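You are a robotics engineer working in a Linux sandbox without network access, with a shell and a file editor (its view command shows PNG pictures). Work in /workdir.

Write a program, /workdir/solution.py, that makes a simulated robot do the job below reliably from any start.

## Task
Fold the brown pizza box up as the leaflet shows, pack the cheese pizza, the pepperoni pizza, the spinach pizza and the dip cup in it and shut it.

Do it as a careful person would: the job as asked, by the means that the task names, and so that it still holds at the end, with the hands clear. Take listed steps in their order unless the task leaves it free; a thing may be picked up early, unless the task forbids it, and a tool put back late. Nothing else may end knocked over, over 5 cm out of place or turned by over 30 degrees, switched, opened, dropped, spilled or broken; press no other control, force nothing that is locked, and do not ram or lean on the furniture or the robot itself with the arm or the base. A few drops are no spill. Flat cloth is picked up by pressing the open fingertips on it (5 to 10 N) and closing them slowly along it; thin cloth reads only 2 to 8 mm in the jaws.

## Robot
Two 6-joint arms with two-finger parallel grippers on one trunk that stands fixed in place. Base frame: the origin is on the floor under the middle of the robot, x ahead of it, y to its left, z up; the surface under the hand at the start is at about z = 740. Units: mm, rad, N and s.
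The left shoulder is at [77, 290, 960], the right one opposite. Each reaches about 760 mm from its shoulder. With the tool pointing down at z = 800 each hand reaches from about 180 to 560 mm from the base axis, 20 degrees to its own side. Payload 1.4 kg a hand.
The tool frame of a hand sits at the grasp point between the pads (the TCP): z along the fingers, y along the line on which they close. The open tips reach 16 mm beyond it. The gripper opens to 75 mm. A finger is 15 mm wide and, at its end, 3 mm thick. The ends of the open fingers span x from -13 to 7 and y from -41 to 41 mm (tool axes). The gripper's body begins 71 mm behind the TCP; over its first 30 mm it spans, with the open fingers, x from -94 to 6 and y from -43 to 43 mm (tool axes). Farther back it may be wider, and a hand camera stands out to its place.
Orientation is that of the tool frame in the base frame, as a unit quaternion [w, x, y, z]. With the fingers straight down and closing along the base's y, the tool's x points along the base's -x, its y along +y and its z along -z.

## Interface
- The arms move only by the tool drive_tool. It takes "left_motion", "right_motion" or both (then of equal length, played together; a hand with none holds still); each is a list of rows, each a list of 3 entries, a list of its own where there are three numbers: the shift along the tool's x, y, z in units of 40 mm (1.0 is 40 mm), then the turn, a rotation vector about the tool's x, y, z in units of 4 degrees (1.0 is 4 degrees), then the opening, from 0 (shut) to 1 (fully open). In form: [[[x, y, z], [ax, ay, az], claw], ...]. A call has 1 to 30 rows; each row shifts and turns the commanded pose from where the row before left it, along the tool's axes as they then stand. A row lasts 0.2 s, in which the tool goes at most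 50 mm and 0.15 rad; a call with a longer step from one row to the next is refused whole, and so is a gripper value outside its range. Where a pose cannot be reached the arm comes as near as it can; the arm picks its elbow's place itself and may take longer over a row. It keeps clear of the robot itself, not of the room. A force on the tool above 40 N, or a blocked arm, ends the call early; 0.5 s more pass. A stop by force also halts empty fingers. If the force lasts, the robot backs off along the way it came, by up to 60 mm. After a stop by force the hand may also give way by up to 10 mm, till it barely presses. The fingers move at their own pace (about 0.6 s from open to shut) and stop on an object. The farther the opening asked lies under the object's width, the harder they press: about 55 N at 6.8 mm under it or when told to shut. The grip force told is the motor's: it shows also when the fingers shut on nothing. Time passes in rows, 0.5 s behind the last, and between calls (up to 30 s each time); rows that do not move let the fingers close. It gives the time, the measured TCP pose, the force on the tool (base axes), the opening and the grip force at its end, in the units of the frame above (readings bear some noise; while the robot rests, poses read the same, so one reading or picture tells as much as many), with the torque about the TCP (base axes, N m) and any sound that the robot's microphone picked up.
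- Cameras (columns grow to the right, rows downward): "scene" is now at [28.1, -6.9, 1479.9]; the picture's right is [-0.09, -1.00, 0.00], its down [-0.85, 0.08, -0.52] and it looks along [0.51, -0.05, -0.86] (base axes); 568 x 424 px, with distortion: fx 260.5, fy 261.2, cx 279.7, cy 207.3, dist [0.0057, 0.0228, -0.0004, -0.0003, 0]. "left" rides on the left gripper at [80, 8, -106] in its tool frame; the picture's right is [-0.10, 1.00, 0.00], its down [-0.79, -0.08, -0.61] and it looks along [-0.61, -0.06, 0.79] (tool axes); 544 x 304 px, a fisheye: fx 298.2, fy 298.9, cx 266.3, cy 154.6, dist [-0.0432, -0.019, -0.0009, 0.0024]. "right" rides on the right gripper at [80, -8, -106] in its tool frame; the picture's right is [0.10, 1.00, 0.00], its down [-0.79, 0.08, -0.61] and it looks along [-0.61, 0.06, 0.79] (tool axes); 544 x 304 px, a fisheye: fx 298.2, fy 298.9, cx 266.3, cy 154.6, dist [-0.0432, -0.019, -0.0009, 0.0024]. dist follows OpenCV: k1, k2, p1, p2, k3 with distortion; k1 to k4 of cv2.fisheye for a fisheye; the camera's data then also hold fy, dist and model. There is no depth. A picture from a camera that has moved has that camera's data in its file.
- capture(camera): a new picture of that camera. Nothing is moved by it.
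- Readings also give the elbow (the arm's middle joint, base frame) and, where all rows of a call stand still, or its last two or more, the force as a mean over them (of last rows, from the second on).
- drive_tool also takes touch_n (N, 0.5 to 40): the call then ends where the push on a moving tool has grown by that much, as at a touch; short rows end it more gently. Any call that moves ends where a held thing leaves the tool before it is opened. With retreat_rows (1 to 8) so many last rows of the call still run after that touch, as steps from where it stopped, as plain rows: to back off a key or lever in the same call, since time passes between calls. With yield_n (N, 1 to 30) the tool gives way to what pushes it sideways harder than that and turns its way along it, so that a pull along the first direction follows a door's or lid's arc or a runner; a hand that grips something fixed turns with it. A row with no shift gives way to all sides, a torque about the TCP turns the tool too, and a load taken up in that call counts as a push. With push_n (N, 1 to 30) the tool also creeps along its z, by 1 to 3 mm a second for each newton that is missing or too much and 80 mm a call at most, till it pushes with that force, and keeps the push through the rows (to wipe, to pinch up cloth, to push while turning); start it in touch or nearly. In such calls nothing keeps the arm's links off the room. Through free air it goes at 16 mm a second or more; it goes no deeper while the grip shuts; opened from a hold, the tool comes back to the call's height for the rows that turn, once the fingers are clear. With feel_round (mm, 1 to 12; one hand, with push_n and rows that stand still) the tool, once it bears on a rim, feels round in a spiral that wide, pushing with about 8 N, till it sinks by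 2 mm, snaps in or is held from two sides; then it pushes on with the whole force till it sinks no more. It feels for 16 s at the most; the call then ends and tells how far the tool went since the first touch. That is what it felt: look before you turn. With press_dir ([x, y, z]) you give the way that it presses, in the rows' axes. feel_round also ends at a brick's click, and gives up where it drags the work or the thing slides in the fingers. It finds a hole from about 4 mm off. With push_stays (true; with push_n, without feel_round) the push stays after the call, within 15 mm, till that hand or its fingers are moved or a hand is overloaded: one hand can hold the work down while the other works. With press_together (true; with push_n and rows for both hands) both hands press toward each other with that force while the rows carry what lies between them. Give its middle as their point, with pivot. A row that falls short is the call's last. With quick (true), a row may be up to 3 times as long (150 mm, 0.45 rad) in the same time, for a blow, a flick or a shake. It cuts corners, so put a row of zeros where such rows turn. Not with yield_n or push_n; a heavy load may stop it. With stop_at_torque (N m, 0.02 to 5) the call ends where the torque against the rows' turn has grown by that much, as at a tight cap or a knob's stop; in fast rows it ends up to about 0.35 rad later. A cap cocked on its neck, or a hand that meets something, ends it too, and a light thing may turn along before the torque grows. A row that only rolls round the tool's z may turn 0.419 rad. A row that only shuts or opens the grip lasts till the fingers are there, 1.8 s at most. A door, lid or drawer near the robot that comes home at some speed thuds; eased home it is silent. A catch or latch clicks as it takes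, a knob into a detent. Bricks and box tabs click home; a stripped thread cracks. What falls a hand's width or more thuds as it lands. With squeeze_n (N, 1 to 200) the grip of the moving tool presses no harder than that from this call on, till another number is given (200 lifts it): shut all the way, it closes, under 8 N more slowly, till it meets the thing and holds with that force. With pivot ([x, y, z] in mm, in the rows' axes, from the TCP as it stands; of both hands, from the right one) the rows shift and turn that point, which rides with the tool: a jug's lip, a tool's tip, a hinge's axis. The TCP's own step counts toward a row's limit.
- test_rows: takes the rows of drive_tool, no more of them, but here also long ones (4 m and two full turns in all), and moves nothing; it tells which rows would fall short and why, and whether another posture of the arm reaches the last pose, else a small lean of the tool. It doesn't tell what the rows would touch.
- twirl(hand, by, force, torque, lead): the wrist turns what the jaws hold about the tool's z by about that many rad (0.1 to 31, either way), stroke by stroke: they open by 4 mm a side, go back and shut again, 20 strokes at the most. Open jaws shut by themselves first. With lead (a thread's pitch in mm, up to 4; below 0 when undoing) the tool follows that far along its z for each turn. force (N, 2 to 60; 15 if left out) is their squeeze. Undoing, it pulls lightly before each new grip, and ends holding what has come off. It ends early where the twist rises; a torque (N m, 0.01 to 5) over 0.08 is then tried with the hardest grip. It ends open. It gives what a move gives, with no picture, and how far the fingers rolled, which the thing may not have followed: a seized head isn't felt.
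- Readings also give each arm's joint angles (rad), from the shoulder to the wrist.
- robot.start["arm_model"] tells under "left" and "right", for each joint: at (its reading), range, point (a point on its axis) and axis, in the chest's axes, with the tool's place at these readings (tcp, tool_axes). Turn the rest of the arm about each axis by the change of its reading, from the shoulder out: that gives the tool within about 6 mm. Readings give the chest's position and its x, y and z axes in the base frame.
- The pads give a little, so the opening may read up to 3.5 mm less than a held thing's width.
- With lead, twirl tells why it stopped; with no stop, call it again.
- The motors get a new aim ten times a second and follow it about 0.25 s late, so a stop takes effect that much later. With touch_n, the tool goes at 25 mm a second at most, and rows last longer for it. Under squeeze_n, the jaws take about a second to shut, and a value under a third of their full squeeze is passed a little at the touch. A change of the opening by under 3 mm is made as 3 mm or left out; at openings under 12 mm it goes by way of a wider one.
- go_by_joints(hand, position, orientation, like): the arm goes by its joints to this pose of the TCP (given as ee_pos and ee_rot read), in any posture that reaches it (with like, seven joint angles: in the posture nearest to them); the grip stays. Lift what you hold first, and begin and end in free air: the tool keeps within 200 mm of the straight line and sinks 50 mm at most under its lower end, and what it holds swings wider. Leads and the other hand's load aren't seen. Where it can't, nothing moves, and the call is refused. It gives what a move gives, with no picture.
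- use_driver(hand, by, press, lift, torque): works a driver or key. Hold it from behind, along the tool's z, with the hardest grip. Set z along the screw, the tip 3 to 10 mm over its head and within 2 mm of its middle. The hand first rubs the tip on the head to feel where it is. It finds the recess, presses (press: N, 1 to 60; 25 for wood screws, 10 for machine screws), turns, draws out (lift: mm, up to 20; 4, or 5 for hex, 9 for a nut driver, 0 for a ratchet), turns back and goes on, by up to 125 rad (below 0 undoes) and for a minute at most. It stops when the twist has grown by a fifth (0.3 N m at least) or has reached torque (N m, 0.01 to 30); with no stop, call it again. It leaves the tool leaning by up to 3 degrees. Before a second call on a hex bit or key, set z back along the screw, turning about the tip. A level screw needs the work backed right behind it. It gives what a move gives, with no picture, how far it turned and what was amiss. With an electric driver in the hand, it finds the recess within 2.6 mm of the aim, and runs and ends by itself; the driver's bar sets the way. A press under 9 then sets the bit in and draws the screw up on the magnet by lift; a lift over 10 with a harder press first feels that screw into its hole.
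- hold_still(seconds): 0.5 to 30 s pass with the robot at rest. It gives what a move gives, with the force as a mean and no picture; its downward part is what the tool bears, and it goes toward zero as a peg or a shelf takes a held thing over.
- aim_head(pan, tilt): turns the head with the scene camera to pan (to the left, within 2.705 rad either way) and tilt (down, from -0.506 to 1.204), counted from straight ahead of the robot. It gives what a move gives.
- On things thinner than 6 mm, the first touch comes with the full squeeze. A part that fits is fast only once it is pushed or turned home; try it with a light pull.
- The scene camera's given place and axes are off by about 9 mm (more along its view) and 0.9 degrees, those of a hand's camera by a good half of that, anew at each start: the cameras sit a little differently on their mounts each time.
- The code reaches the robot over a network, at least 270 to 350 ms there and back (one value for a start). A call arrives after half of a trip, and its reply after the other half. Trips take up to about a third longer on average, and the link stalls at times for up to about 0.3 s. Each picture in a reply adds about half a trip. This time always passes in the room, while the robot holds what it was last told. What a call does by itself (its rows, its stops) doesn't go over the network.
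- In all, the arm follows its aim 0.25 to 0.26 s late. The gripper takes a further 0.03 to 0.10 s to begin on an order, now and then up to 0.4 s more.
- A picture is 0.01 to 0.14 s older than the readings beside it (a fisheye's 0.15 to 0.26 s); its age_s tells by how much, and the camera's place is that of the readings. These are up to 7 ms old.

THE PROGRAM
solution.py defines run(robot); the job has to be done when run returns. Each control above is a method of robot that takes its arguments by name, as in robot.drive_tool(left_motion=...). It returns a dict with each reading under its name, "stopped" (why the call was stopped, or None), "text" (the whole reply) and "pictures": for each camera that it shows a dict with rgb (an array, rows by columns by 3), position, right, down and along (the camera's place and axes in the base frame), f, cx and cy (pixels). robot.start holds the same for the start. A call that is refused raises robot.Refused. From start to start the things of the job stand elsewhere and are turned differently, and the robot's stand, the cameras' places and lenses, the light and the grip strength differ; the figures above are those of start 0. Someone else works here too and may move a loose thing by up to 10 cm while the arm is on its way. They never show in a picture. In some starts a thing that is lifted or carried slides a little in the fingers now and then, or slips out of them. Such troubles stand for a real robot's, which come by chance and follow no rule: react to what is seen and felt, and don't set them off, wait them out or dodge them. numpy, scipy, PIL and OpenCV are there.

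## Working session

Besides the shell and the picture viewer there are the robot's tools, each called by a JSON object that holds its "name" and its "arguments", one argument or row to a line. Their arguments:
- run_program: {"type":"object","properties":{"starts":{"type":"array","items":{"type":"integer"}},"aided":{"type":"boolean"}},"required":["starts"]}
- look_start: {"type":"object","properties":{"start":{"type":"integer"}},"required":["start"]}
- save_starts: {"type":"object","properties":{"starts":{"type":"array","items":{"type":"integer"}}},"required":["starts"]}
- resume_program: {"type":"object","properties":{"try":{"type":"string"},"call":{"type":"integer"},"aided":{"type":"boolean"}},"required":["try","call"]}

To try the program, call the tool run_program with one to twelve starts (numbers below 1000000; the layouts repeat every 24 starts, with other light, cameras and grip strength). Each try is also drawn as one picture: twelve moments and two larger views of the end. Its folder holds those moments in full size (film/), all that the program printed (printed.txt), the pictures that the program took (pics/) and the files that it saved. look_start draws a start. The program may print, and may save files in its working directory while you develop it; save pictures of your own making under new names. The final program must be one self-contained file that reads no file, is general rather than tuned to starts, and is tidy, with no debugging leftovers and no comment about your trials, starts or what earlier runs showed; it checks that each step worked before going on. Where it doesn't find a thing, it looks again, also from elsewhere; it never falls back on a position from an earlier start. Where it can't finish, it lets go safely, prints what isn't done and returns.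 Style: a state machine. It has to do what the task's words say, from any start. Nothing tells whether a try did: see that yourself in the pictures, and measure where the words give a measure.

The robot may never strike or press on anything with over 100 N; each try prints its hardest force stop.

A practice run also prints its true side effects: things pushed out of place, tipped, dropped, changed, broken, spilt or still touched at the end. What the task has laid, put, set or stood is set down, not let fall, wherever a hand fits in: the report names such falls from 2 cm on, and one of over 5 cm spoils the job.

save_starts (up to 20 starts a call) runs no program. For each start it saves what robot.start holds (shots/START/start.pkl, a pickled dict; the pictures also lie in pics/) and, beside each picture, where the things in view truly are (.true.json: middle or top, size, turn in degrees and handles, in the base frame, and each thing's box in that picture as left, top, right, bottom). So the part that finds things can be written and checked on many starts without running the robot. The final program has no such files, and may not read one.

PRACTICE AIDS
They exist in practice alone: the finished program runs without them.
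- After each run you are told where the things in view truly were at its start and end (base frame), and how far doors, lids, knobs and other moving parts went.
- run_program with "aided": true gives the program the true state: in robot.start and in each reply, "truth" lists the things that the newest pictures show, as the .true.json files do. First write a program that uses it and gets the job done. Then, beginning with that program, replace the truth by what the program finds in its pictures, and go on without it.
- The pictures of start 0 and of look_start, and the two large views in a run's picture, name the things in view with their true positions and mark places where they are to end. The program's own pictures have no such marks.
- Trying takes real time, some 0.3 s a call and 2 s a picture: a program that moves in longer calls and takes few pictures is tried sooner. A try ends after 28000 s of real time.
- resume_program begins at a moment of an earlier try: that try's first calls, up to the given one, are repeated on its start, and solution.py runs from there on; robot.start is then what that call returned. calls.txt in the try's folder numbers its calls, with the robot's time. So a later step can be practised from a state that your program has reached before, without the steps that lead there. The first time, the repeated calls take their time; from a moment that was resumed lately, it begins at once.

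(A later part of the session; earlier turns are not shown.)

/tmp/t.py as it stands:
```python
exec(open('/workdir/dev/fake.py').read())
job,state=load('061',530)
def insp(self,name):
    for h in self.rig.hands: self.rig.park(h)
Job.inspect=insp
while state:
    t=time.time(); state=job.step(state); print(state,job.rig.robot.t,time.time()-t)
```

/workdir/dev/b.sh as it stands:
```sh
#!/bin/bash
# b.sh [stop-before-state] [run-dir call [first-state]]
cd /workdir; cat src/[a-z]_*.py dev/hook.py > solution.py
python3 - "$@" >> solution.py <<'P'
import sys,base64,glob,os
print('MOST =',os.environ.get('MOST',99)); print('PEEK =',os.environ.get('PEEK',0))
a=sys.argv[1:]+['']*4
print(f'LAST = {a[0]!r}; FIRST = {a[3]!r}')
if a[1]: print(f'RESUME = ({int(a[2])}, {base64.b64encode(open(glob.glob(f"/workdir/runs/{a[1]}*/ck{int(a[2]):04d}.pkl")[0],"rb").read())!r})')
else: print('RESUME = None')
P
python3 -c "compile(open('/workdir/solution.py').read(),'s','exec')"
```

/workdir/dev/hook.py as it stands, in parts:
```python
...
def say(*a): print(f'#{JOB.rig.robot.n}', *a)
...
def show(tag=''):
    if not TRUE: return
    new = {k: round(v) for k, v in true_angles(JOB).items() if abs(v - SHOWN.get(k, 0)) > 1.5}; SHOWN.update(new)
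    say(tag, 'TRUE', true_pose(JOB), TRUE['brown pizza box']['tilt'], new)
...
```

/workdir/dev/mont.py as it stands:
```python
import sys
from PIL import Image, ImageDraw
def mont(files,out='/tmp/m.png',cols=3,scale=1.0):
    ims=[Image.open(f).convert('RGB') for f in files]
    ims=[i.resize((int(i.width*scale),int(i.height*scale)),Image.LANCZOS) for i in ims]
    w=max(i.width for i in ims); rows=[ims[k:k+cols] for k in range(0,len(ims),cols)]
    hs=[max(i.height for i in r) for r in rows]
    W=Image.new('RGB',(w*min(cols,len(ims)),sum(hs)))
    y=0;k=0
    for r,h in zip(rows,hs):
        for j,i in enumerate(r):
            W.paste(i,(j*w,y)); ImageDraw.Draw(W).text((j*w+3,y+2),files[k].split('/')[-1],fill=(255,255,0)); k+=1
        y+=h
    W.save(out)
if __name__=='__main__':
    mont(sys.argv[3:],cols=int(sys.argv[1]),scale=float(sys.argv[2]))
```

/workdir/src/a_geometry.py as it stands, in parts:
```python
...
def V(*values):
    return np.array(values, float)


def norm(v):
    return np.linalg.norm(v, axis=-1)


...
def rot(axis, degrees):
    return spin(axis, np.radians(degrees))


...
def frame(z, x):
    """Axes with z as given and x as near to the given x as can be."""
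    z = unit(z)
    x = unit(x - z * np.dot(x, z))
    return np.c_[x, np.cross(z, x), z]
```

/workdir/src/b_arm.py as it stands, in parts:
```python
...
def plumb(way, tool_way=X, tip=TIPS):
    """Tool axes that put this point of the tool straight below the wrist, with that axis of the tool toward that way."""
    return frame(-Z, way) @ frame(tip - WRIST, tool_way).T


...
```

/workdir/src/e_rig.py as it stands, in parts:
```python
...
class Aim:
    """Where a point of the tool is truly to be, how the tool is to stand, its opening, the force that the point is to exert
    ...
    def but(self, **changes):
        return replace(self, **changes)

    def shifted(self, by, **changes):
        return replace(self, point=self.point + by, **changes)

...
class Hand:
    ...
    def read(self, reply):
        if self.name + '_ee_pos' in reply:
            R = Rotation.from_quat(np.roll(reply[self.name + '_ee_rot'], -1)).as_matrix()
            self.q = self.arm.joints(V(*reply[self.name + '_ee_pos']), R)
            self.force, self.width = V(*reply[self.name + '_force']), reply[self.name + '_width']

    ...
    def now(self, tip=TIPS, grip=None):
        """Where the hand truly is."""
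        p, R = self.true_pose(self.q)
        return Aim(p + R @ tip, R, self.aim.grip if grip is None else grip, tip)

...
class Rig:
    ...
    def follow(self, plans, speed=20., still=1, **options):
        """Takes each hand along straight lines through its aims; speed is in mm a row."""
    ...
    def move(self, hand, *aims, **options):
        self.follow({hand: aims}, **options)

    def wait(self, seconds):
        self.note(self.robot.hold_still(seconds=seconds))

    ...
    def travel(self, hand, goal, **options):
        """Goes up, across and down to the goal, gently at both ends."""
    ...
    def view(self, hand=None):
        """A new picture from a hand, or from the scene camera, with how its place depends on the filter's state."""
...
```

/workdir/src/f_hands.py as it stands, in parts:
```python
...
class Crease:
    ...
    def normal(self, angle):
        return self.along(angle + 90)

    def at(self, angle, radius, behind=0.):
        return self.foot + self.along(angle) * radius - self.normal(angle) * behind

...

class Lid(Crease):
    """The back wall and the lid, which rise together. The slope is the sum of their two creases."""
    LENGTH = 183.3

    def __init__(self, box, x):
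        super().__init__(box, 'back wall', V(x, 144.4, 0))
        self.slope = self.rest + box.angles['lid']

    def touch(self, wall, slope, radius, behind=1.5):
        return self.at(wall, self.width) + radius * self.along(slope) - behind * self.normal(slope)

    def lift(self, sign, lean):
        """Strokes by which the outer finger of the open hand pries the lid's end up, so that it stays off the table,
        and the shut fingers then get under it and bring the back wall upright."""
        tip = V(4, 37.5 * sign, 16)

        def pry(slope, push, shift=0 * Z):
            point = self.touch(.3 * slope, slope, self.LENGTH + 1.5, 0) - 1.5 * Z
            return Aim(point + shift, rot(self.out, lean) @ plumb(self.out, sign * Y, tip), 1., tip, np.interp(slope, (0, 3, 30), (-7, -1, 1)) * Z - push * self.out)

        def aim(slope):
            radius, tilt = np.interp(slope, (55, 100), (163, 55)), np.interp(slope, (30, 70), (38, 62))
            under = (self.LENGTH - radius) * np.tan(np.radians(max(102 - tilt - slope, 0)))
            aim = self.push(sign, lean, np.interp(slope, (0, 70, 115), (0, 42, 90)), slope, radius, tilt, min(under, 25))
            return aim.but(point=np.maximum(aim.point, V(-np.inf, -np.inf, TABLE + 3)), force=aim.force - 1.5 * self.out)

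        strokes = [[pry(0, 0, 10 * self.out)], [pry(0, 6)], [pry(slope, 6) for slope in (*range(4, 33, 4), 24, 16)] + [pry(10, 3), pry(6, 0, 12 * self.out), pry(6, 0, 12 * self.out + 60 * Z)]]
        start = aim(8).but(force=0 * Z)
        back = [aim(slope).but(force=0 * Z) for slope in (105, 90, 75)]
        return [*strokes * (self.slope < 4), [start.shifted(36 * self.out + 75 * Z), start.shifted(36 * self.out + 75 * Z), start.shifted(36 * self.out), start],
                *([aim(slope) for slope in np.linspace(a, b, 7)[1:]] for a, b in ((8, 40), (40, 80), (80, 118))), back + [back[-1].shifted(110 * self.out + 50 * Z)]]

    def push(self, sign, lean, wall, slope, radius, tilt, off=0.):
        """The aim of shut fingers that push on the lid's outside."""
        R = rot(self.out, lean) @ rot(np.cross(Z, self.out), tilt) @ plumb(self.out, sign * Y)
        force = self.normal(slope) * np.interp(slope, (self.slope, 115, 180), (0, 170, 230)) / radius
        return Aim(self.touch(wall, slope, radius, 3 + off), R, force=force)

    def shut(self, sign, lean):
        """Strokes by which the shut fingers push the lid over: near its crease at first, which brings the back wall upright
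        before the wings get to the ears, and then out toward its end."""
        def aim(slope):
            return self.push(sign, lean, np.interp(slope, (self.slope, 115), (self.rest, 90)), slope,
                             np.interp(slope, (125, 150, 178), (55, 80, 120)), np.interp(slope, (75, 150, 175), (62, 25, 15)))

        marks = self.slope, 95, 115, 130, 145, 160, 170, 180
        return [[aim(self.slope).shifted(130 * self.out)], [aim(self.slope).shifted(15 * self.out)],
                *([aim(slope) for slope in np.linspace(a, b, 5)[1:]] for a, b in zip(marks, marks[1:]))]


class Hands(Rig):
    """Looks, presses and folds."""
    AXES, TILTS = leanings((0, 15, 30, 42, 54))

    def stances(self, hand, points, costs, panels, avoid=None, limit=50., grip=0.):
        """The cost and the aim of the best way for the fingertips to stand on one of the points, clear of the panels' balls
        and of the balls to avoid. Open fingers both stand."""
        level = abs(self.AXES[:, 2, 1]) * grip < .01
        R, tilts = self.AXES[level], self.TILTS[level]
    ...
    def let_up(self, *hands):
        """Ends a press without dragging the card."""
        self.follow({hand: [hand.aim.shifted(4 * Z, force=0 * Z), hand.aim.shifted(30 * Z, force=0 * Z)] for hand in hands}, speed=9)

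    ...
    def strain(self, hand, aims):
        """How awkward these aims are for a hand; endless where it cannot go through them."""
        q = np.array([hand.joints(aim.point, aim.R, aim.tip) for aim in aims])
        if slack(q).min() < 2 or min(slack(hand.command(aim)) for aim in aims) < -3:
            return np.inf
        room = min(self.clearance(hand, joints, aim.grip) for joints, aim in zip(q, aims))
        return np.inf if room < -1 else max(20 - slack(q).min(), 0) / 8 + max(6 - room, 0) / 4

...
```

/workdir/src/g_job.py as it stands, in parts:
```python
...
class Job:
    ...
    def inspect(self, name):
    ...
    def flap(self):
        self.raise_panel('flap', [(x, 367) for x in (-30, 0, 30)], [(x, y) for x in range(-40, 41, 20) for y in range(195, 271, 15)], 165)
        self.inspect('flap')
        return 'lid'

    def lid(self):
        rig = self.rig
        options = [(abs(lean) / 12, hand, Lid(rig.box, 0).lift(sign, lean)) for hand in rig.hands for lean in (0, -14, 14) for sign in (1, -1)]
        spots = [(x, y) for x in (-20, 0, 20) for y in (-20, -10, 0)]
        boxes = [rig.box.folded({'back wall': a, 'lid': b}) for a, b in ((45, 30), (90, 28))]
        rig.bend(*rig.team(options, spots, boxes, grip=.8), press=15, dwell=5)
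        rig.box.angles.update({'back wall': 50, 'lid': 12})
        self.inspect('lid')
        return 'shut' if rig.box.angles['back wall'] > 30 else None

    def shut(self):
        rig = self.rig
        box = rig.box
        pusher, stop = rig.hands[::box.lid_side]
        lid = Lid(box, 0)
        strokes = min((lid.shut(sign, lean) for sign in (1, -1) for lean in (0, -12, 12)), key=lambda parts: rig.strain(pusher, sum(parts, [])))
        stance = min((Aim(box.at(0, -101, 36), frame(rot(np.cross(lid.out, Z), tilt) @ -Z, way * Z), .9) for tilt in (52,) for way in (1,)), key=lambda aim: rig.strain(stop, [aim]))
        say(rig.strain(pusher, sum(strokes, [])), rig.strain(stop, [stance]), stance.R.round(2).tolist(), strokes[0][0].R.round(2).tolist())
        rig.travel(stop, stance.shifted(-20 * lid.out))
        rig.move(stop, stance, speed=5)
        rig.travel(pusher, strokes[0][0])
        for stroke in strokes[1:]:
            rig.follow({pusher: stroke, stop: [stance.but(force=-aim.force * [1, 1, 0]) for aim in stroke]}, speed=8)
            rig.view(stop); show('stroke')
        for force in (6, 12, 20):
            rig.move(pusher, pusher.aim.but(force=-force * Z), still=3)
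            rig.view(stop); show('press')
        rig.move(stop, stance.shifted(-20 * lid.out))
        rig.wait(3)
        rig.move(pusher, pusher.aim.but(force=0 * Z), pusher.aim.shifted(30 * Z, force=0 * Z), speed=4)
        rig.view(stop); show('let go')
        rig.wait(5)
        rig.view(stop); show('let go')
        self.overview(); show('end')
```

{"name": "resume_program", "arguments": {
  "try": "061_start4",
  "call": 530,
  "aided": true
}}

```text
start 4: the program ran to its end; ended at 1552 s after 76 calls; force stops 0; side effects: none; picture: runs/065_start4/film.png
truly, at the start (base frame, mm): brown pizza box middle [466.0, -72.0, 741.0], turned 5.0 degrees; cheese pizza middle [469.0, 381.0, 760.0], turned -53.0 degrees; brown pizza box inside top [466.0, -70.0, 743.0], turned 5.0 degrees; pepperoni pizza middle [594.0, -483.0, 760.0], turned 113.0 degrees; spinach pizza middle [548.0, 441.0, 760.0], turned 27.0 degrees; dip cup middle [498.0, -454.0, 762.0], turned 73.0 degrees; brown pizza box left front ear middle [362.0, -204.0, 741.0], turned to -0.0 degrees (shut 90.0, open 0.0); brown pizza box left side middle [351.0, -82.0, 741.0], turned to 0.0 degrees (shut 90.0, open 0.0); brown pizza box front wall middle [477.0, -192.0, 741.0], turned to -0.0 degrees (shut 90.0, open 0.0); brown pizza box wall top middle [479.0, -219.0, 741.0], turned to -0.0 degrees (shut 90.0, open 0.0); brown pizza box inner wall middle [482.0, -246.0, 741.0], turned to 0.0 degrees (shut 90.0, open 0.0); brown pizza box left back ear middle [340.0, 37.0, 741.0], turned to 0.0 degrees (shut 90.0, open 0.0); brown pizza box right front ear middle [592.0, -183.0, 741.0], turned to -0.0 degrees (shut 90.0, open 0.0); brown pizza box back wall middle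 [454.0, 49.0, 741.0], turned to -0.0 degrees (shut 90.0, open 0.0); brown pizza box right side middle [581.0, -61.0, 741.0], turned to 0.0 degrees (shut 90.0, open 0.0); brown pizza box lid flap middle [433.0, 274.0, 741.0], turned to 0.0 degrees (shut 90.0, open 0.0)
truly, at the end (base frame, mm): brown pizza box middle [425.0, -71.0, 741.0], turned -7.0 degrees; cheese pizza middle [469.0, 381.0, 760.0], turned -53.0 degrees; brown pizza box inside top [426.0, -69.0, 743.0], turned -7.0 degrees; pepperoni pizza middle [594.0, -483.0, 760.0], turned 113.0 degrees; spinach pizza middle [548.0, 441.0, 760.0], turned 27.0 degrees; dip cup middle [498.0, -454.0, 762.0], turned 73.0 degrees; serving board middle [508.0, 411.0, 746.0], turned -53.0 degrees; serving board middle [546.0, -468.0, 746.0], turned 73.0 degrees; brown pizza box wall top middle [414.0, -164.0, 790.0], turned to 82.1 degrees (shut 90.0, open 0.0); brown pizza box front wall middle [414.0, -167.0, 766.0], turned to 89.5 degrees (shut 90.0, open 0.0); brown pizza box inner wall middle [415.0, -160.0, 767.0], turned to 96.9 degrees (shut 90.0, open 0.0)
truly, parts that move: brown pizza box left front ear turns from 90 (shut) to 0 (open) degrees: -0 at the start, -0 to 89.6 on the way, 89.6 at the end; brown pizza box left side turns from 90 (shut) to 0 (open) degrees: 0 at the start, 0 to 89.4 on the way, 89.4 at the end; brown pizza box front wall turns from 90 (shut) to 0 (open) degrees: -0 at the start, -0 to 89.5 on the way, 89.5 at the end; brown pizza box wall top turns from 90 (shut) to 0 (open) degrees: -0 at the start, -0 to 82.1 on the way, 82.1 at the end; brown pizza box inner wall turns from 90 (shut) to 0 (open) degrees: 0 at the start, 0 to 97 on the way, 96.9 at the end; brown pizza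 box left back ear turns from 90 (shut) to 0 (open) degrees: 0 at the start, 0 to 90 on the way, 88.2 at the end; brown pizza box right front ear turns from 90 (shut) to 0 (open) degrees: -0 at the start, -0 to 89.6 on the way, 89.6 at the end; brown pizza box back wall turns from 90 (shut) to 0 (open) degrees: -0 at the start, -0 to 90.5 on the way, 35.1 at the end
#530 team 3.8 left [  0.  339.2   0. ] [0.26, -0.18, -0.95] holder [ -0. -10.   3.] [-0.0, 0.7, -0.72]
#544 stroke TRUE [400. -88.   1.] 0 {'flap': 100, 'wall top': 82, 'front wall': 90, 'inner wall': 97, 'near wing': 102, 'far front ear': 90, 'near side': 89, 'far side': 90, 'far wing': 103}
#546 stroke TRUE [400. -88.   1.] 0 {}
#549 stroke TRUE [400. -88.   1.] 0 {'near front ear': 90, 'near back ear': 89, 'lid': 2}
#552 stroke TRUE [400. -88.   1.] 0 {}
#554 stroke TRUE [401. -93.   1.] 0 {'lid': 26}
#557 stroke TRUE [401. -93.   1.] 0 {'lid': 46}
#559 stroke TRUE [401. -92.   1.] 0 {'back wall': 76}
#566 rest TRUE [401. -92.   1.] 0 {'lid': 22, 'far back ear': 85}
#570 rest TRUE [401. -92.   1.] 0 {'back wall': 35}
#572 == next shut t=1481.6
#572 0.0 0.0 [[-0.01, 1.0, -0.01], [0.62, 0.02, 0.79], [0.79, -0.0, -0.62]] [[-0.97, -0.01, 0.26], [-0.23, 0.47, -0.85], [-0.12, -0.88, -0.46]]
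#577 stroke TRUE [401. -92.   1.] 0 {}
#579 stroke TRUE [401. -91.   0.] 0 {'back wall': 68, 'lid': 31, 'far back ear': 88}
#581 stroke TRUE [401. -91.   0.] 0 {'back wall': 84, 'lid': 36}
#583 stroke TRUE [402. -90.   0.] 0 {'back wall': 90, 'lid': 38, 'far back ear': 90}
#585 stroke TRUE [402. -90.   0.] 0 {'lid': 53}
#587 stroke TRUE [402. -91.   0.] 0 {'lid': 68}
#589 stroke TRUE [402. -91.   0.] 0 {'lid': 78}
#591 stroke TRUE [402. -91.   0.] 0 {'lid': 88}
#593 press TRUE [402. -90.   0.] 0 {'lid': 91}
#595 press TRUE [401. -90.   0.] 0 {}
#597 press TRUE [401. -90.   0.] 0 {}
#601 let go TRUE [402. -91.   0.] 0 {'lid': 82}
#603 let go TRUE [402. -91.   0.] 0 {}
#606 end TRUE [425. -71.  -7.] 0 {}
#606 == next None t=1551.5
```

```bash
cd /workdir; grep -E '#(57[5-9]|58|59|60)' runs/065_start4/detail.txt | cut -c1-190; python3 dev/mont.py 3 .9 $(ls runs/065_start4/pics/*right.png | tail -8) $(ls runs/065_start4/pics/*scene.png | tail -1)
```

```text
#576 shut l aim [ -0.  183.3  73.4] off [-1.9 -0.4  1.4] f [0. 0. 0.] load [ 2.8 -3.  -0.9] F [1.3 1.1 1.4] w 0.0 
#576 shut r aim [   0. -101.   36.] off [-4.2 -1.4 -1.9] f [0. 0. 0.] load [ 0.8  3.2 -0.3] F [ 0.9 -2.2 -2.5] w 68.0 
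#578 shut l aim [  0.  110.3 101.8] off [-1.2 -2.3  1.5] f [-0.  -2.  -0.2] load [ 0.7 -2.8 -3.5] F [ 1.   1.5 -4.5] w 0.0 
#578 shut r aim [   0. -101.   36.] off [-3.8 -0.7 -1.5] f [0. 2. 0.] load [0.4 3.8 0.1] F [-0.8 -0.7 -1.8] w 68.0 
#580 shut l aim [  0.   76.1 100.4] off [-0.6 -3.9  4.5] f [ 0.  -2.8 -1.3] load [ 0.8 -4.  -6.3] F [-4.   3.4  1.2] w 0.0 
#580 shut r aim [   0. -101.   36.] off [-4.2 -0.6 -1.4] f [-0.   2.8  0. ] load [ 0.6  4.6 -0. ] F [-0.6 -0.5 -1.5] w 68.0 
#582 shut l aim [ 0.  60.3 97.2] off [ 0.3 -2.9  4. ] f [ 0.  -2.3 -2. ] load [  1.4  -6.4 -10.8] F [-3.6  3.6  2.6] w 0.0 
#582 shut r aim [   0. -101.   36.] off [-4.  -0.2 -1. ] f [-0.   2.3  0. ] load [0.3 3.3 0.3] F [ 0.7 -2.4 -2.6] w 68.0 
#584 shut l aim [ 0.  36.9 94.8] off [-0.1 -0.9  1.5] f [ 0.  -1.5 -2.2] load [ 0.4 -2.9 -6.1] F [-3.1  5.5  1.2] w 0.0 
#584 shut r aim [   0. -101.   36.] off [-3.8 -0.4 -1.1] f [-0.   1.5  0. ] load [0.4 2.9 0.1] F [-0.4 -0.7 -0.1] w 68.0 
#586 shut l aim [ 0.   9.  84.4] off [-0.5  1.1  0.6] f [-0.  -0.8 -2.1] load [ 0.1 -1.9 -5.1] F [-5.2  6.9  0. ] w 0.0 
#586 shut r aim [   0. -101.   36.] off [-3.3 -0.4 -1.2] f [0.  0.8 0. ] load [-0.1  1.9  0.3] F [ 0.6 -2.7 -1.8] w 68.0 
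#588 shut l aim [ 0.  -9.8 71.1] off [-1.   1.3  0.7] f [ 0.  -0.4 -2. ] load [ 0.  -1.1 -5. ] F [-4.8  6.2  1.2] w 0.0 
#588 shut r aim [   0. -101.   36.] off [-2.3 -0.7 -0.8] f [-0.   0.4  0. ] load [-0.6  1.8  0.3] F [-1.9  1.1  1.2] w 68.0 
#590 shut l aim [  0.  -23.4  52.3] off [-0.9  2.6  0.9] f [ 0.  -0.  -1.9] load [ 0.3 -1.4 -5.5] F [-2.9  5.3  1.8] w 0.0 
#590 shut r aim [   0. -101.   36.] off [-2.1 -0.6 -0.7] f [-0.  0.  0.] load [-0.3  1.3  0.2] F [-1.3  0.5  0.9] w 68.0 
#592 shut l aim [  0.  -23.4  52.3] off [-3.6  4.5 -3.6] f [ 0.  0. -6.] load [ 0.1 -0.1 -4.3] F [-4.4  5.7  0.8] w 0.0 
#594 shut l aim [  0.  -23.4  52.3] off [-5.1  6.5 -6.3] f [  0.   0. -12.] load [-0.3  0.7 -7.5] F [ 2.9 -1.7  6.1] w 0.0 
#596 shut l aim [  0.  -23.4  52.3] off [-5.7  8.1 -8.8] f [  0.   0. -20.] load [ -0.8   1.2 -13.2] F [ 3.  -2.8 13.8] w 0.0 
#598 shut r aim [   0. -121.   36.] off [-0.1  0.   2. ] f [0. 0. 0.] load [-1.4  1.7 -1.1] F [-3.3  2.1  2.4] w 68.0 
#600 shut l aim [  0.  -23.4  82.3] off [ 0.3  0.1 -3.2] f [0. 0. 0.] load [-1.1  1.7  3.6] F [ 1.  -0.3 -4.2] w 0.0 
```

View /tmp/m.png

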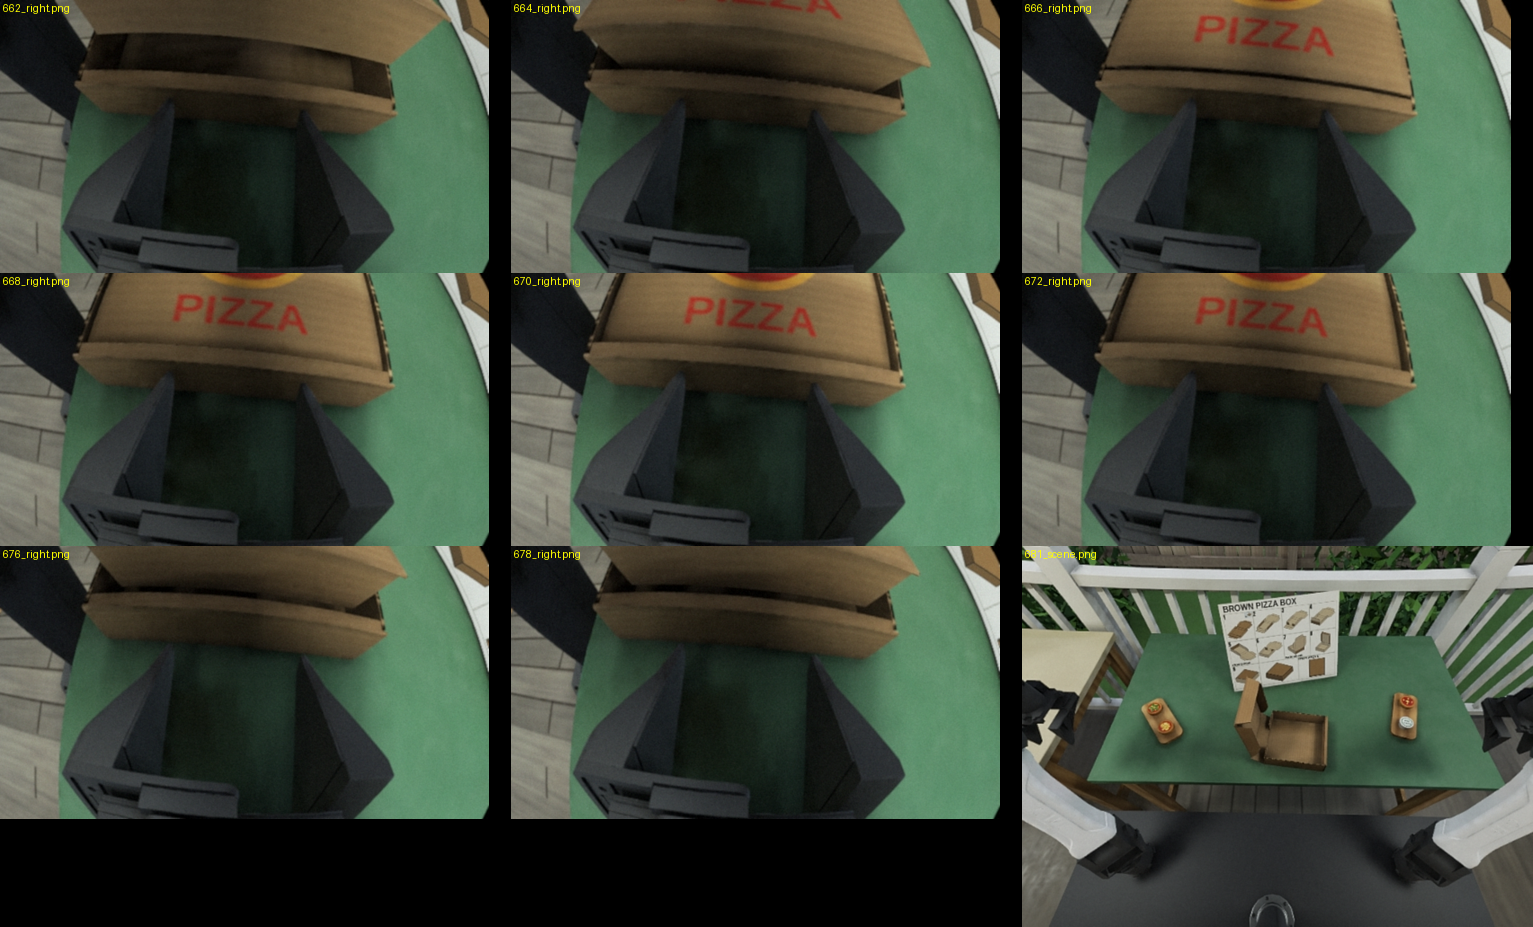

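```bash
cd /workdir; python3 - <<'P'
s=open('src/f_hands.py').read()
old=s[s.index("class Lid(Crease):"):s.index("class Hands(Rig):")]
new='''class Lid(Crease):
    """The back wall and the lid, which rise together, and the flap at their end. The slope is the sum of the first two creases."""
    LENGTH, FLAP = 183.3, 39.3

    def __init__(self, box):
        super().__init__(box, 'back wall', V(0, 144.4, 0))
        self.slope, self.flap = self.rest + box.angles['lid'], box.angles['flap']
        self.hinge = np.cross(self.out, Z)

    def touch(self, wall, slope, radius, behind=0.):
        return self.at(wall, self.width) + radius * self.along(slope) - behind * self.normal(slope)

    def push(self, sign, lean, wall, slope, radius, tilt, grip=0., off=0.):
        """The aim of a hand whose leading finger pushes on the lid's outside."""
        R = rot(self.out, lean) @ rot(self.hinge, -tilt) @ plumb(self.out, sign * Y)
        force = self.normal(slope) * np.interp(slope, (self.slope, 115, 180), (0, 170, 230)) / radius
        return Aim(self.touch(wall, slope, radius, 2 + off), R, grip, V(2, -sign * (37.5 * grip + 2), 16), force)

    def lift(self, sign, lean):
        """Strokes by which a hand lifts the lid by its flap, so that it stays off the table, then gets under it
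        and brings the back wall upright."""
        def pinch(slope, grip=0., off=0.):
            along = self.along(slope + self.flap)
            R = rot(self.normal(slope + self.flap), lean) @ frame(-along, sign * self.hinge)
            return Aim(self.touch(.4 * slope, slope, self.LENGTH) + (self.FLAP - 17 + off) * along, R, grip, squeeze=14)

        def aim(slope):
            radius, tilt = np.interp(slope, (55, 100), (163, 55)), np.interp(slope, (30, 70), (38, 62))
            under = (self.LENGTH - radius) * np.tan(np.radians(max(102 - tilt - slope, 0)))
            return self.push(self.roll_of(pinch(0)), 0, np.interp(slope, (0, 70, 115), (0, 42, 90)), slope, radius, tilt, off=min(under, 25))

        start, first = max(self.slope, 0), aim(11).but(force=0 * Z)
        strokes = [[pinch(start, .6, 30), pinch(start, .6)], [pinch(start)] * 4, [pinch(slope) for slope in np.linspace(start, 58, 12)[1:]],
                   [pinch(slope) for slope in (46, 34, 22)] + [pinch(20, .5)] * 2 + [pinch(20, .5, 35)]]
        back = [aim(slope).but(force=0 * Z) for slope in (105, 90, 75)]
        return [*strokes * (self.slope < 14), [first.shifted(60 * self.out + 130 * Z), first.shifted(60 * self.out), first],
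                *([aim(slope) for slope in np.linspace(a, b, 7)[1:]] for a, b in ((11, 40), (40, 80), (80, 118))),
                back + [back[-1].shifted(110 * self.out + 50 * Z)]]

    def roll_of(self, aim):
        return np.sign(aim.R[:, 1] @ self.out)

    def lower(self, sign, lean):
        """Aims by which one finger pushes the lid over, near its crease, so that the back wall is upright before the wings get to
        the ears. The other finger ends behind the back wall."""
        def aim(slope):
            tilt = np.interp(slope, (75, 120, 140, 156), (62, 50, 42, 34))
            return self.push(sign, lean, np.interp(slope, (self.slope, 115), (self.rest, 90)), slope, 55, tilt, .88)

        first = aim(self.slope)
        return [first.shifted(130 * self.out), first.shifted(15 * self.out), *(aim(slope) for slope in np.linspace(self.slope, 156, 21))]

    def tuck(self, slope, flap, off=0.):
        """The aim of open fingertips that bend the flap in."""
        angle, radius = slope + flap, 23
        point = self.touch(90, slope, self.LENGTH) + radius * self.along(angle) - (1.5 + off) * self.normal(angle)
        force = self.normal(angle) * np.interp(flap, (self.flap, 104), (0, 185)) / radius
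        return Aim(point, frame(rot(self.hinge, 40) @ -Z, Z), .9, V(4, 0, 15), force)


'''
s=s.replace(old,new); open('src/f_hands.py','w').write(s)
s=open('src/g_job.py').read()
s=s.replace("Lid(rig.box, 0).lift","Lid(rig.box).lift").replace("range(195, 271, 15)], 165)","range(195, 271, 15)], 100)")
s=s[:s.index("    def shut(self):")]+'''    def shut(self):
        rig = self.rig
        box = rig.box
        pusher, guide = rig.hands[::box.lid_side]
        lid = Lid(box)
        aims = min((lid.lower(sign, lean) for sign in (1, -1) for lean in (0, -12, 12)), key=lambda aims: rig.strain(pusher, aims))
        stop = lid.tuck(156, lid.flap).but(point=box.at(0, -101, 36))
        say(rig.strain(pusher, aims), rig.strain(guide, [stop]), stop.R.round(2).tolist(), aims[0].R.round(2).tolist())
        rig.travel(guide, stop.shifted(-20 * lid.out))
        rig.move(guide, stop, speed=5)
        rig.travel(pusher, aims[0])
        for part in (aims[1:15], aims[15:]):
            rig.follow({pusher: part, guide: [stop.but(force=-aim.force * [1, 1, 0]) for aim in part]}, speed=8)
            rig.view(guide); show('stroke')
        beside = lid.tuck(156, lid.flap, 18)
        rig.move(guide, stop.shifted(-30 * lid.out), beside.shifted(-20 * lid.out), beside, speed=10)
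        rig.view(guide); show('beside')
        held = pusher.aim
        for way in ([(156, lid.flap), (157, lid.flap + 10), (158, 80)], [(159, 95), (160, 107)], [(164, 106), (168, 102)], [(171, 98)]):
            part = [lid.tuck(*pair) for pair in way]
            rig.follow({guide: part, pusher: [held.but(force=held.force[2] * Z - aim.force * [1, 1, 0]) for aim in part]}, speed=4, still=2)
            rig.view(guide); show('tuck')
        rig.follow({guide: [guide.aim.shifted(4 * Z, force=0 * Z), guide.aim.shifted(4 * Z - 25 * lid.out, force=0 * Z)], pusher: [held.but(force=0 * Z)] * 2}, speed=6)
        rig.view(guide); show('free')
        top = guide.aim.but(point=box.at(0, -62, 50), R=frame(rot(lid.hinge, 25) @ -Z, Z))
        rig.move(guide, guide.aim.shifted(55 * Z), top.shifted(55 * Z), speed=12)
        rig.move(guide, top.shifted(10 * Z, force=-4 * Z), top.but(force=-10 * Z), speed=5, still=3)
        rig.view(guide); show('press')
        rig.move(pusher, held.shifted(20 * lid.out + 40 * Z, force=0 * Z))
        rig.wait(5)
        rig.let_up(guide)
        rig.view(guide); show('let go')
        box.angles.update({'back wall': 90, 'lid': 90, 'flap': 90})
        self.inspect('lid'); show('end')
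'''
open('src/g_job.py','w').write(s)
P
sed -i "s/load('061',530)/load('061',479)/" /tmp/t.py; python3 /tmp/t.py; ls runs/061_start4/ck*
```

```text
team 1.6 left [  0. 375.   0.] [0.26, -0.18, -0.95] holder [-20. 195.   3.] [0.25, 0.25, -0.94]
lid 70.45 1.870812177658081
team 4.7 left [  0.  354.8  46.2] [0.25, -0.5, -0.83] holder [ -0. -10.   3.] [-0.0, 0.7, -0.72]
shut 164.8 1.381213903427124
0.0 0.0 [[-0.01, 1.0, -0.01], [0.77, 0.02, 0.64], [0.64, 0.0, -0.77]] [[-0.97, -0.01, 0.26], [-0.23, 0.47, -0.85], [-0.12, -0.88, -0.46]]
None 226.25000000000006 0.6120152473449707
runs/061_start4/ck0440.pkl
runs/061_start4/ck0479.pkl
runs/061_start4/ck0530.pkl
```

```bash
cd /workdir; sed -i 's/range(195, 271, 15)\], 100)/range(195, 271, 15)], 94)/' src/g_job.py; PEEK=1 dev/b.sh "" 061 479 flap
```

```text
(no output)
```

{"name": "resume_program", "arguments": {
  "try": "061_start4",
  "call": 479,
  "aided": true
}}

```text
start 4: the program ran to its end; ended at 1566 s after 119 calls; force stops 0; side effects: none; picture: runs/066_start4/film.png
truly, at the start (base frame, mm): brown pizza box middle [466.0, -72.0, 741.0], turned 5.0 degrees; cheese pizza middle [469.0, 381.0, 760.0], turned -53.0 degrees; brown pizza box inside top [466.0, -70.0, 743.0], turned 5.0 degrees; pepperoni pizza middle [594.0, -483.0, 760.0], turned 113.0 degrees; spinach pizza middle [548.0, 441.0, 760.0], turned 27.0 degrees; dip cup middle [498.0, -454.0, 762.0], turned 73.0 degrees; brown pizza box left front ear middle [362.0, -204.0, 741.0], turned to -0.0 degrees (shut 90.0, open 0.0); brown pizza box left side middle [351.0, -82.0, 741.0], turned to 0.0 degrees (shut 90.0, open 0.0); brown pizza box front wall middle [477.0, -192.0, 741.0], turned to -0.0 degrees (shut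 90.0, open 0.0); brown pizza box wall top middle [479.0, -219.0, 741.0], turned to -0.0 degrees (shut 90.0, open 0.0); brown pizza box inner wall middle [482.0, -246.0, 741.0], turned to 0.0 degrees (shut 90.0, open 0.0); brown pizza box left back ear middle [340.0, 37.0, 741.0], turned to 0.0 degrees (shut 90.0, open 0.0); brown pizza box right front ear middle [592.0, -183.0, 741.0], turned to -0.0 degrees (shut 90.0, open 0.0); brown pizza box back wall middle [454.0, 49.0, 741.0], turned to -0.0 degrees (shut 90.0, open 0.0); brown pizza box right side middle [581.0, -61.0, 741.0], turned to 0.0 degrees (shut 90.0, open 0.0); brown pizza box lid flap middle [433.0, 274.0, 741.0], turned to 0.0 degrees (shut 90.0, open 0.0)
truly, at the end (base frame, mm): brown pizza box middle [385.0, -104.0, 741.0], turned 6.0 degrees; cheese pizza middle [469.0, 381.0, 760.0], turned -53.0 degrees; brown pizza box inside top [385.0, -103.0, 743.0], turned 6.0 degrees; pepperoni pizza middle [594.0, -483.0, 760.0], turned 113.0 degrees; spinach pizza middle [548.0, 441.0, 760.0], turned 27.0 degrees; dip cup middle [498.0, -454.0, 762.0], turned 73.0 degrees; serving board middle [508.0, 411.0, 746.0], turned -53.0 degrees; serving board middle [546.0, -468.0, 746.0], turned 73.0 degrees; brown pizza box wall top middle [395.0, -197.0, 790.0], turned to 82.2 degrees (shut 90.0, open 0.0); brown pizza box front wall middle [395.0, -201.0, 766.0], turned to 89.5 degrees (shut 90.0, open 0.0); brown pizza box inner wall middle [395.0, -194.0, 767.0], turned to 96.8 degrees (shut 90.0, open 0.0)
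truly, parts that move: brown pizza box left front ear turns from 90 (shut) to 0 (open) degrees: -0 at the start, -0 to 90 on the way, 89.6 at the end; brown pizza box left side turns from 90 (shut) to 0 (open) degrees: 0 at the start, 0 to 89.5 on the way, 89.4 at the end; brown pizza box front wall turns from 90 (shut) to 0 (open) degrees: -0 at the start, -0 to 90.5 on the way, 89.5 at the end; brown pizza box wall top turns from 90 (shut) to 0 (open) degrees: -0 at the start, -0 to 82.2 on the way, 82.2 at the end; brown pizza box inner wall turns from 90 (shut) to 0 (open) degrees: 0 at the start, 0 to 97 on the way, 96.8 at the end; brown pizza box left back ear turns from 90 (shut) to 0 (open) degrees: 0 at the start, 0 to 90.1 on the way, 89.3 at the end; brown pizza box right front ear turns from 90 (shut) to 0 (open) degrees: -0 at the start, -0 to 89.6 on the way, 89.6 at the end; brown pizza box back wall turns from 90 (shut) to 0 (open) degrees: -0 at the start, -0.1 to 90.5 on the way, 48.4 at the end
#479 team 1.6 left [  0. 375.   0.] [0.26, -0.18, -0.95] holder [-20. 195.   3.] [0.25, 0.25, -0.94]
#494 stroke TRUE [399. -89.   1.] 0 {'near wing': 102, 'near side': 89, 'near back ear': 89, 'far side': 90, 'far back ear': 84, 'far wing': 103}
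#496 stroke TRUE [399. -89.   1.] 0 {}
#498 stroke TRUE [399. -89.   1.] 0 {'flap': 11}
#500 stroke TRUE [399. -89.   1.] 0 {}
#502 stroke TRUE [399. -89.   1.] 0 {}
#504 stroke TRUE [399. -89.   1.] 0 {'flap': 39}
#506 stroke TRUE [399. -89.   1.] 0 {'flap': 91}
#508 stroke TRUE [399. -89.   1.] 0 {'flap': 105}
#515 rest TRUE [399. -89.   1.] 0 {'flap': 62}
#519 rest TRUE [399. -89.   1.] 0 {'wall top': 82, 'front wall': 90, 'inner wall': 97}
#521 == next lid t=1355.2
#521 team 5.1 left [  0.  352.3  47.6] [0.25, -0.45, -0.86] holder [ -0. -10.   3.] [-0.0, 0.7, -0.72]
#531 stroke TRUE [400. -88.   1.] 0 {'far front ear': 90}
#533 stroke TRUE [400. -88.   1.] 0 {'flap': 64}
#536 stroke TRUE [400. -88.   1.] 0 {'back wall': 30, 'lid': 27}
#539 stroke TRUE [400. -88.   1.] 0 {'flap': 62, 'near front ear': 90}
#542 stroke TRUE [400. -88.   1.] 0 {'flap': 68, 'lid': 8}
#544 stroke TRUE [400. -88.   1.] 0 {'flap': 62, 'lid': 18}
#547 stroke TRUE [400. -88.   1.] 0 {'lid': 27}
#549 stroke TRUE [400. -88.   1.] 0 {'back wall': 90}
#556 rest TRUE [400. -89.   1.] 0 {'back wall': 41, 'far back ear': 86}
#560 rest TRUE [400. -89.   1.] 0 {'lid': 11}
#562 == next shut t=1480.6
#562 0.0 0.0 [[-0.01, 1.0, -0.01], [0.77, 0.02, 0.64], [0.64, 0.0, -0.77]] [[-0.97, -0.01, 0.26], [-0.23, 0.47, -0.85], [-0.12, -0.88, -0.46]]
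#568 stroke TRUE [399. -87.   0.] 0 {'back wall': 90, 'lid': 25, 'far back ear': 90}
#570 stroke TRUE [401. -87.   0.] 0 {'lid': 62}
#572 beside TRUE [401. -87.   0.] 0 {}
#574 tuck TRUE [401. -83.   0.] 0 {'flap': 71, 'lid': 67}
#576 tuck TRUE [401. -83.   0.] 0 {'flap': 104}
#578 tuck TRUE [400. -92.   0.] 0 {'flap': 63, 'lid': 62}
#580 tuck TRUE [400. -92.   0.] 0 {}
#582 free TRUE [400. -93.   0.] 0 {}
#585 press TRUE [402. -88.   0.] 0 {'flap': 92, 'back wall': 85, 'lid': 70}
#589 let go TRUE [402. -89.   1.] 0 {'back wall': 74, 'lid': 52, 'far back ear': 88}
#592 rest TRUE [ 383. -105.    6.] 0 {'flap': 66, 'back wall': 76, 'lid': 57}
#596 rest TRUE [ 385. -104.    6.] 0 {'lid': 40, 'far back ear': 86}
#598 end TRUE [ 385. -104.    6.] 0 {}
#598 == next None t=1565.4
```

```bash
cd /workdir; grep -E '#(56[7-9]|57|58[01])' runs/066_start4/detail.txt | cut -c1-190; python3 dev/mont.py 3 .9 $(ls runs/066_start4/pics/*right.png | tail -11 | head -9)
```

```text
#567 shut l aim [  0.   76.3 100.3] off [-2.5 -3.1  3.4] f [-0.  -2.8 -1.3] load [-0.2  2.4 -0.3] F [ 1.3  1.5 -2.5] w 66.0 
#567 shut r aim [   0. -101.   36.] off [-1.5  0.5 -0.1] f [0.  2.8 0. ] load [-0.4  1.   1.7] F [-1.8 -0.8  1.5] w 68.0 
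#569 shut l aim [ 0.  47.2 73.5] off [-2.2 -3.4  4. ] f [-0.  -1.5 -3.5] load [ 1.7 -1.9 -5.4] F [-3.9  2.9  4.2] w 66.1 
#569 shut r aim [   0. -101.   36.] off [-4.8  0.4 -2.1] f [0.  1.5 0. ] load [-0.9  0.1  1.9] F [ 2.6 -2.1 -1. ] w 68.0 
#571 shut r aim [   0.  -101.   124.9] off [-3.6 -0.3 -1.1] f [0. 0. 0.] load [-0.   0.7  0.1] F [ 3.3 -2.2 -1. ] w 68.0 
#573 shut r aim [  0.  -86.8  99.3] off [-3.7  0.3  1.5] f [-0.   2.9 -1.8] load [ 1.2  2.5 -1.3] F [-0.3 -2.1  3.3] w 68.0 
#573 shut l aim [ 0.  47.2 73.5] off [-2.6 -1.2  0.1] f [ 0.  -2.9 -3.5] load [0.3 0.6 0.6] F [ 2.  -0.7  1.1] w 66.1 
#575 shut r aim [  0.  -78.3  89.1] off [-3.7  3.2  2.7] f [-0.   8.  -0.4] load [0.3 3.3 1.7] F [ 0.2 -4.7  1.8] w 68.0 
#575 shut l aim [ 0.  47.2 73.5] off [-3.3 -1.8  0.6] f [ 0.  -8.  -3.5] load [ 0.3 -3.6  1.3] F [-1.2  5.1  1.2] w 66.3 
#577 shut r aim [  0.  -84.2  64.4] off [-3.6  7.7  7.4] f [ 0.   7.7 -0. ] load [-0.5 -0.4  0.8] F [-3.5  0.9  0.8] w 68.0 
#577 shut l aim [ 0.  47.2 73.5] off [-3.4 -8.4  5.7] f [-0.  -7.7 -3.5] load [0.2 1.2 2.1] F [ 1.2 -1.   0.9] w 66.0 
#579 shut r aim [  0.  -86.3  55. ] off [-3.3  8.4  7.8] f [ 0.   6.9 -0.1] load [-1.4 -3.   1.8] F [-1.5  1.   1.9] w 68.0 
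#579 shut l aim [ 0.  47.2 73.5] off [-3.3 -8.6  6. ] f [-0.  -6.9 -3.5] load [0.2 1.7 1.5] F [-2.8  2.1  1.5] w 66.0 
#581 shut r aim [   0.  -111.3   59. ] off [-1.1  1.4  2.7] f [0. 0. 0.] load [-0.3  0.2 -1.4] F [-3.9  3.4  1.7] w 68.0 
#581 shut l aim [ 0.  47.2 73.5] off [-1.  -5.4  5.5] f [0. 0. 0.] load [ 0.9  2.  -0.8] F [ 0.6 -1.4  1. ] w 66.1 
```

View /tmp/m.png

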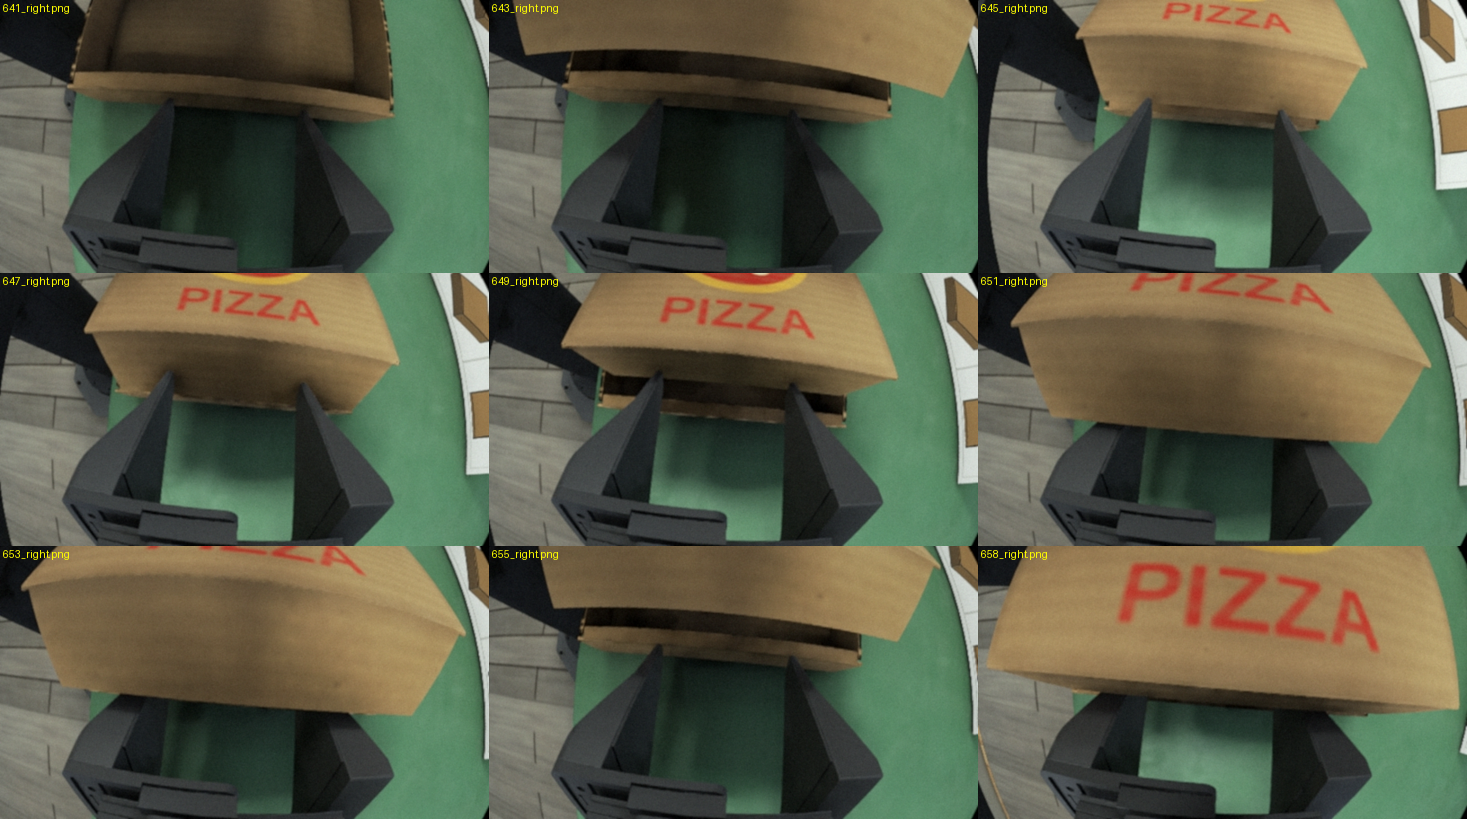

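```bash
cd /workdir; python3 - <<'P'
s=open('src/f_hands.py').read()
old=s[s.index("    def lower(self, sign, lean):"):s.index("    def tuck(self, slope, flap")]
new='''    def lower(self, sign, lean, slope):
        """The aim of an open hand whose one finger pushes the lid over, near its crease, so that the back wall is upright
        before the wings get to the ears. The other finger comes to stand behind the back wall."""
        tilt = np.interp(slope, (75, 120, 140, 156, 172), (62, 50, 42, 34, 21))
        return self.push(sign, lean, np.interp(slope, (self.slope, 115), (self.rest, 90)), slope, 55, tilt, .88)

    def slope_at(self, point):
        """The lid's slope under a fingertip that pushes on it."""
        lever = point - self.at(90, self.width)
        return np.degrees(np.arctan2(lever @ Z, lever @ self.out) % (2 * np.pi) + 1 / norm(lever))

'''
s=s.replace(old,new).replace("angle, radius = slope + flap, 23","angle, radius = slope + flap, 19").replace("(0, 185)) / radius","(0, 175)) / radius"); open('src/f_hands.py','w').write(s)
s=open('src/g_job.py').read()
old=s[s.index("        aims = min((lid.lower"):s.index("        rig.follow({guide: [guide.aim.shifted(4 * Z")]
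new='''        style = min(itertools.product((1, -1), (0, -12, 12)), key=lambda style: rig.strain(pusher, [lid.lower(*style, a) for a in (lid.slope, 110, 170)]))
        aims = [lid.lower(*style, slope) for slope in np.linspace(lid.slope, 159, 21)]
        stop = lid.tuck(156, lid.flap).but(point=box.at(0, -101, 36))
        rig.travel(guide, stop.shifted(-20 * lid.out))
        rig.move(guide, stop, speed=5)
        rig.travel(pusher, aims[0].shifted(130 * lid.out))
        rig.move(pusher, aims[0].shifted(15 * lid.out))
        rig.follow({pusher: aims, guide: [stop.but(force=-aim.force * [1, 1, 0]) for aim in aims]}, speed=8, still=2)
        slope = lid.slope_at(pusher.now(pusher.aim.tip).point)
        say('slope', slope)
        beside = lid.tuck(slope, lid.flap, 18)
        rig.move(guide, stop.shifted(-30 * lid.out), beside.shifted(-20 * lid.out), beside, speed=10)
        rig.view(guide); show('beside')
        for way in ([(slope, lid.flap), (slope + 1, lid.flap + 10), (158, 80)], [(159, 95), (160, 107)], [(164, 106), (168, 103)], [(172, 99)]):
            part = [lid.tuck(*pair) for pair in way]
            backing = [lid.lower(*style, max(pair[0], 159)) for pair in way]
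            rig.follow({guide: part, pusher: [back.but(force=back.force[2] * Z - aim.force * [1, 1, 0]) for aim, back in zip(part, backing)]}, speed=4, still=2)
            rig.view(guide); show('tuck')
        held = pusher.aim
'''
s=s.replace(old,new).replace("pusher: [held.but(force=0 * Z)] * 2","pusher: [held.but(force=held.force[2] * Z)] * 2")
open('src/g_job.py','w').write(s)
P
sed -i "s/load('061',479)/load('066',562)/" /tmp/t.py; python3 /tmp/t.py && dev/b.sh "" 066 562
```

```text
slope 157.9584880935974
None 62.89999999999999 0.5210237503051758
```

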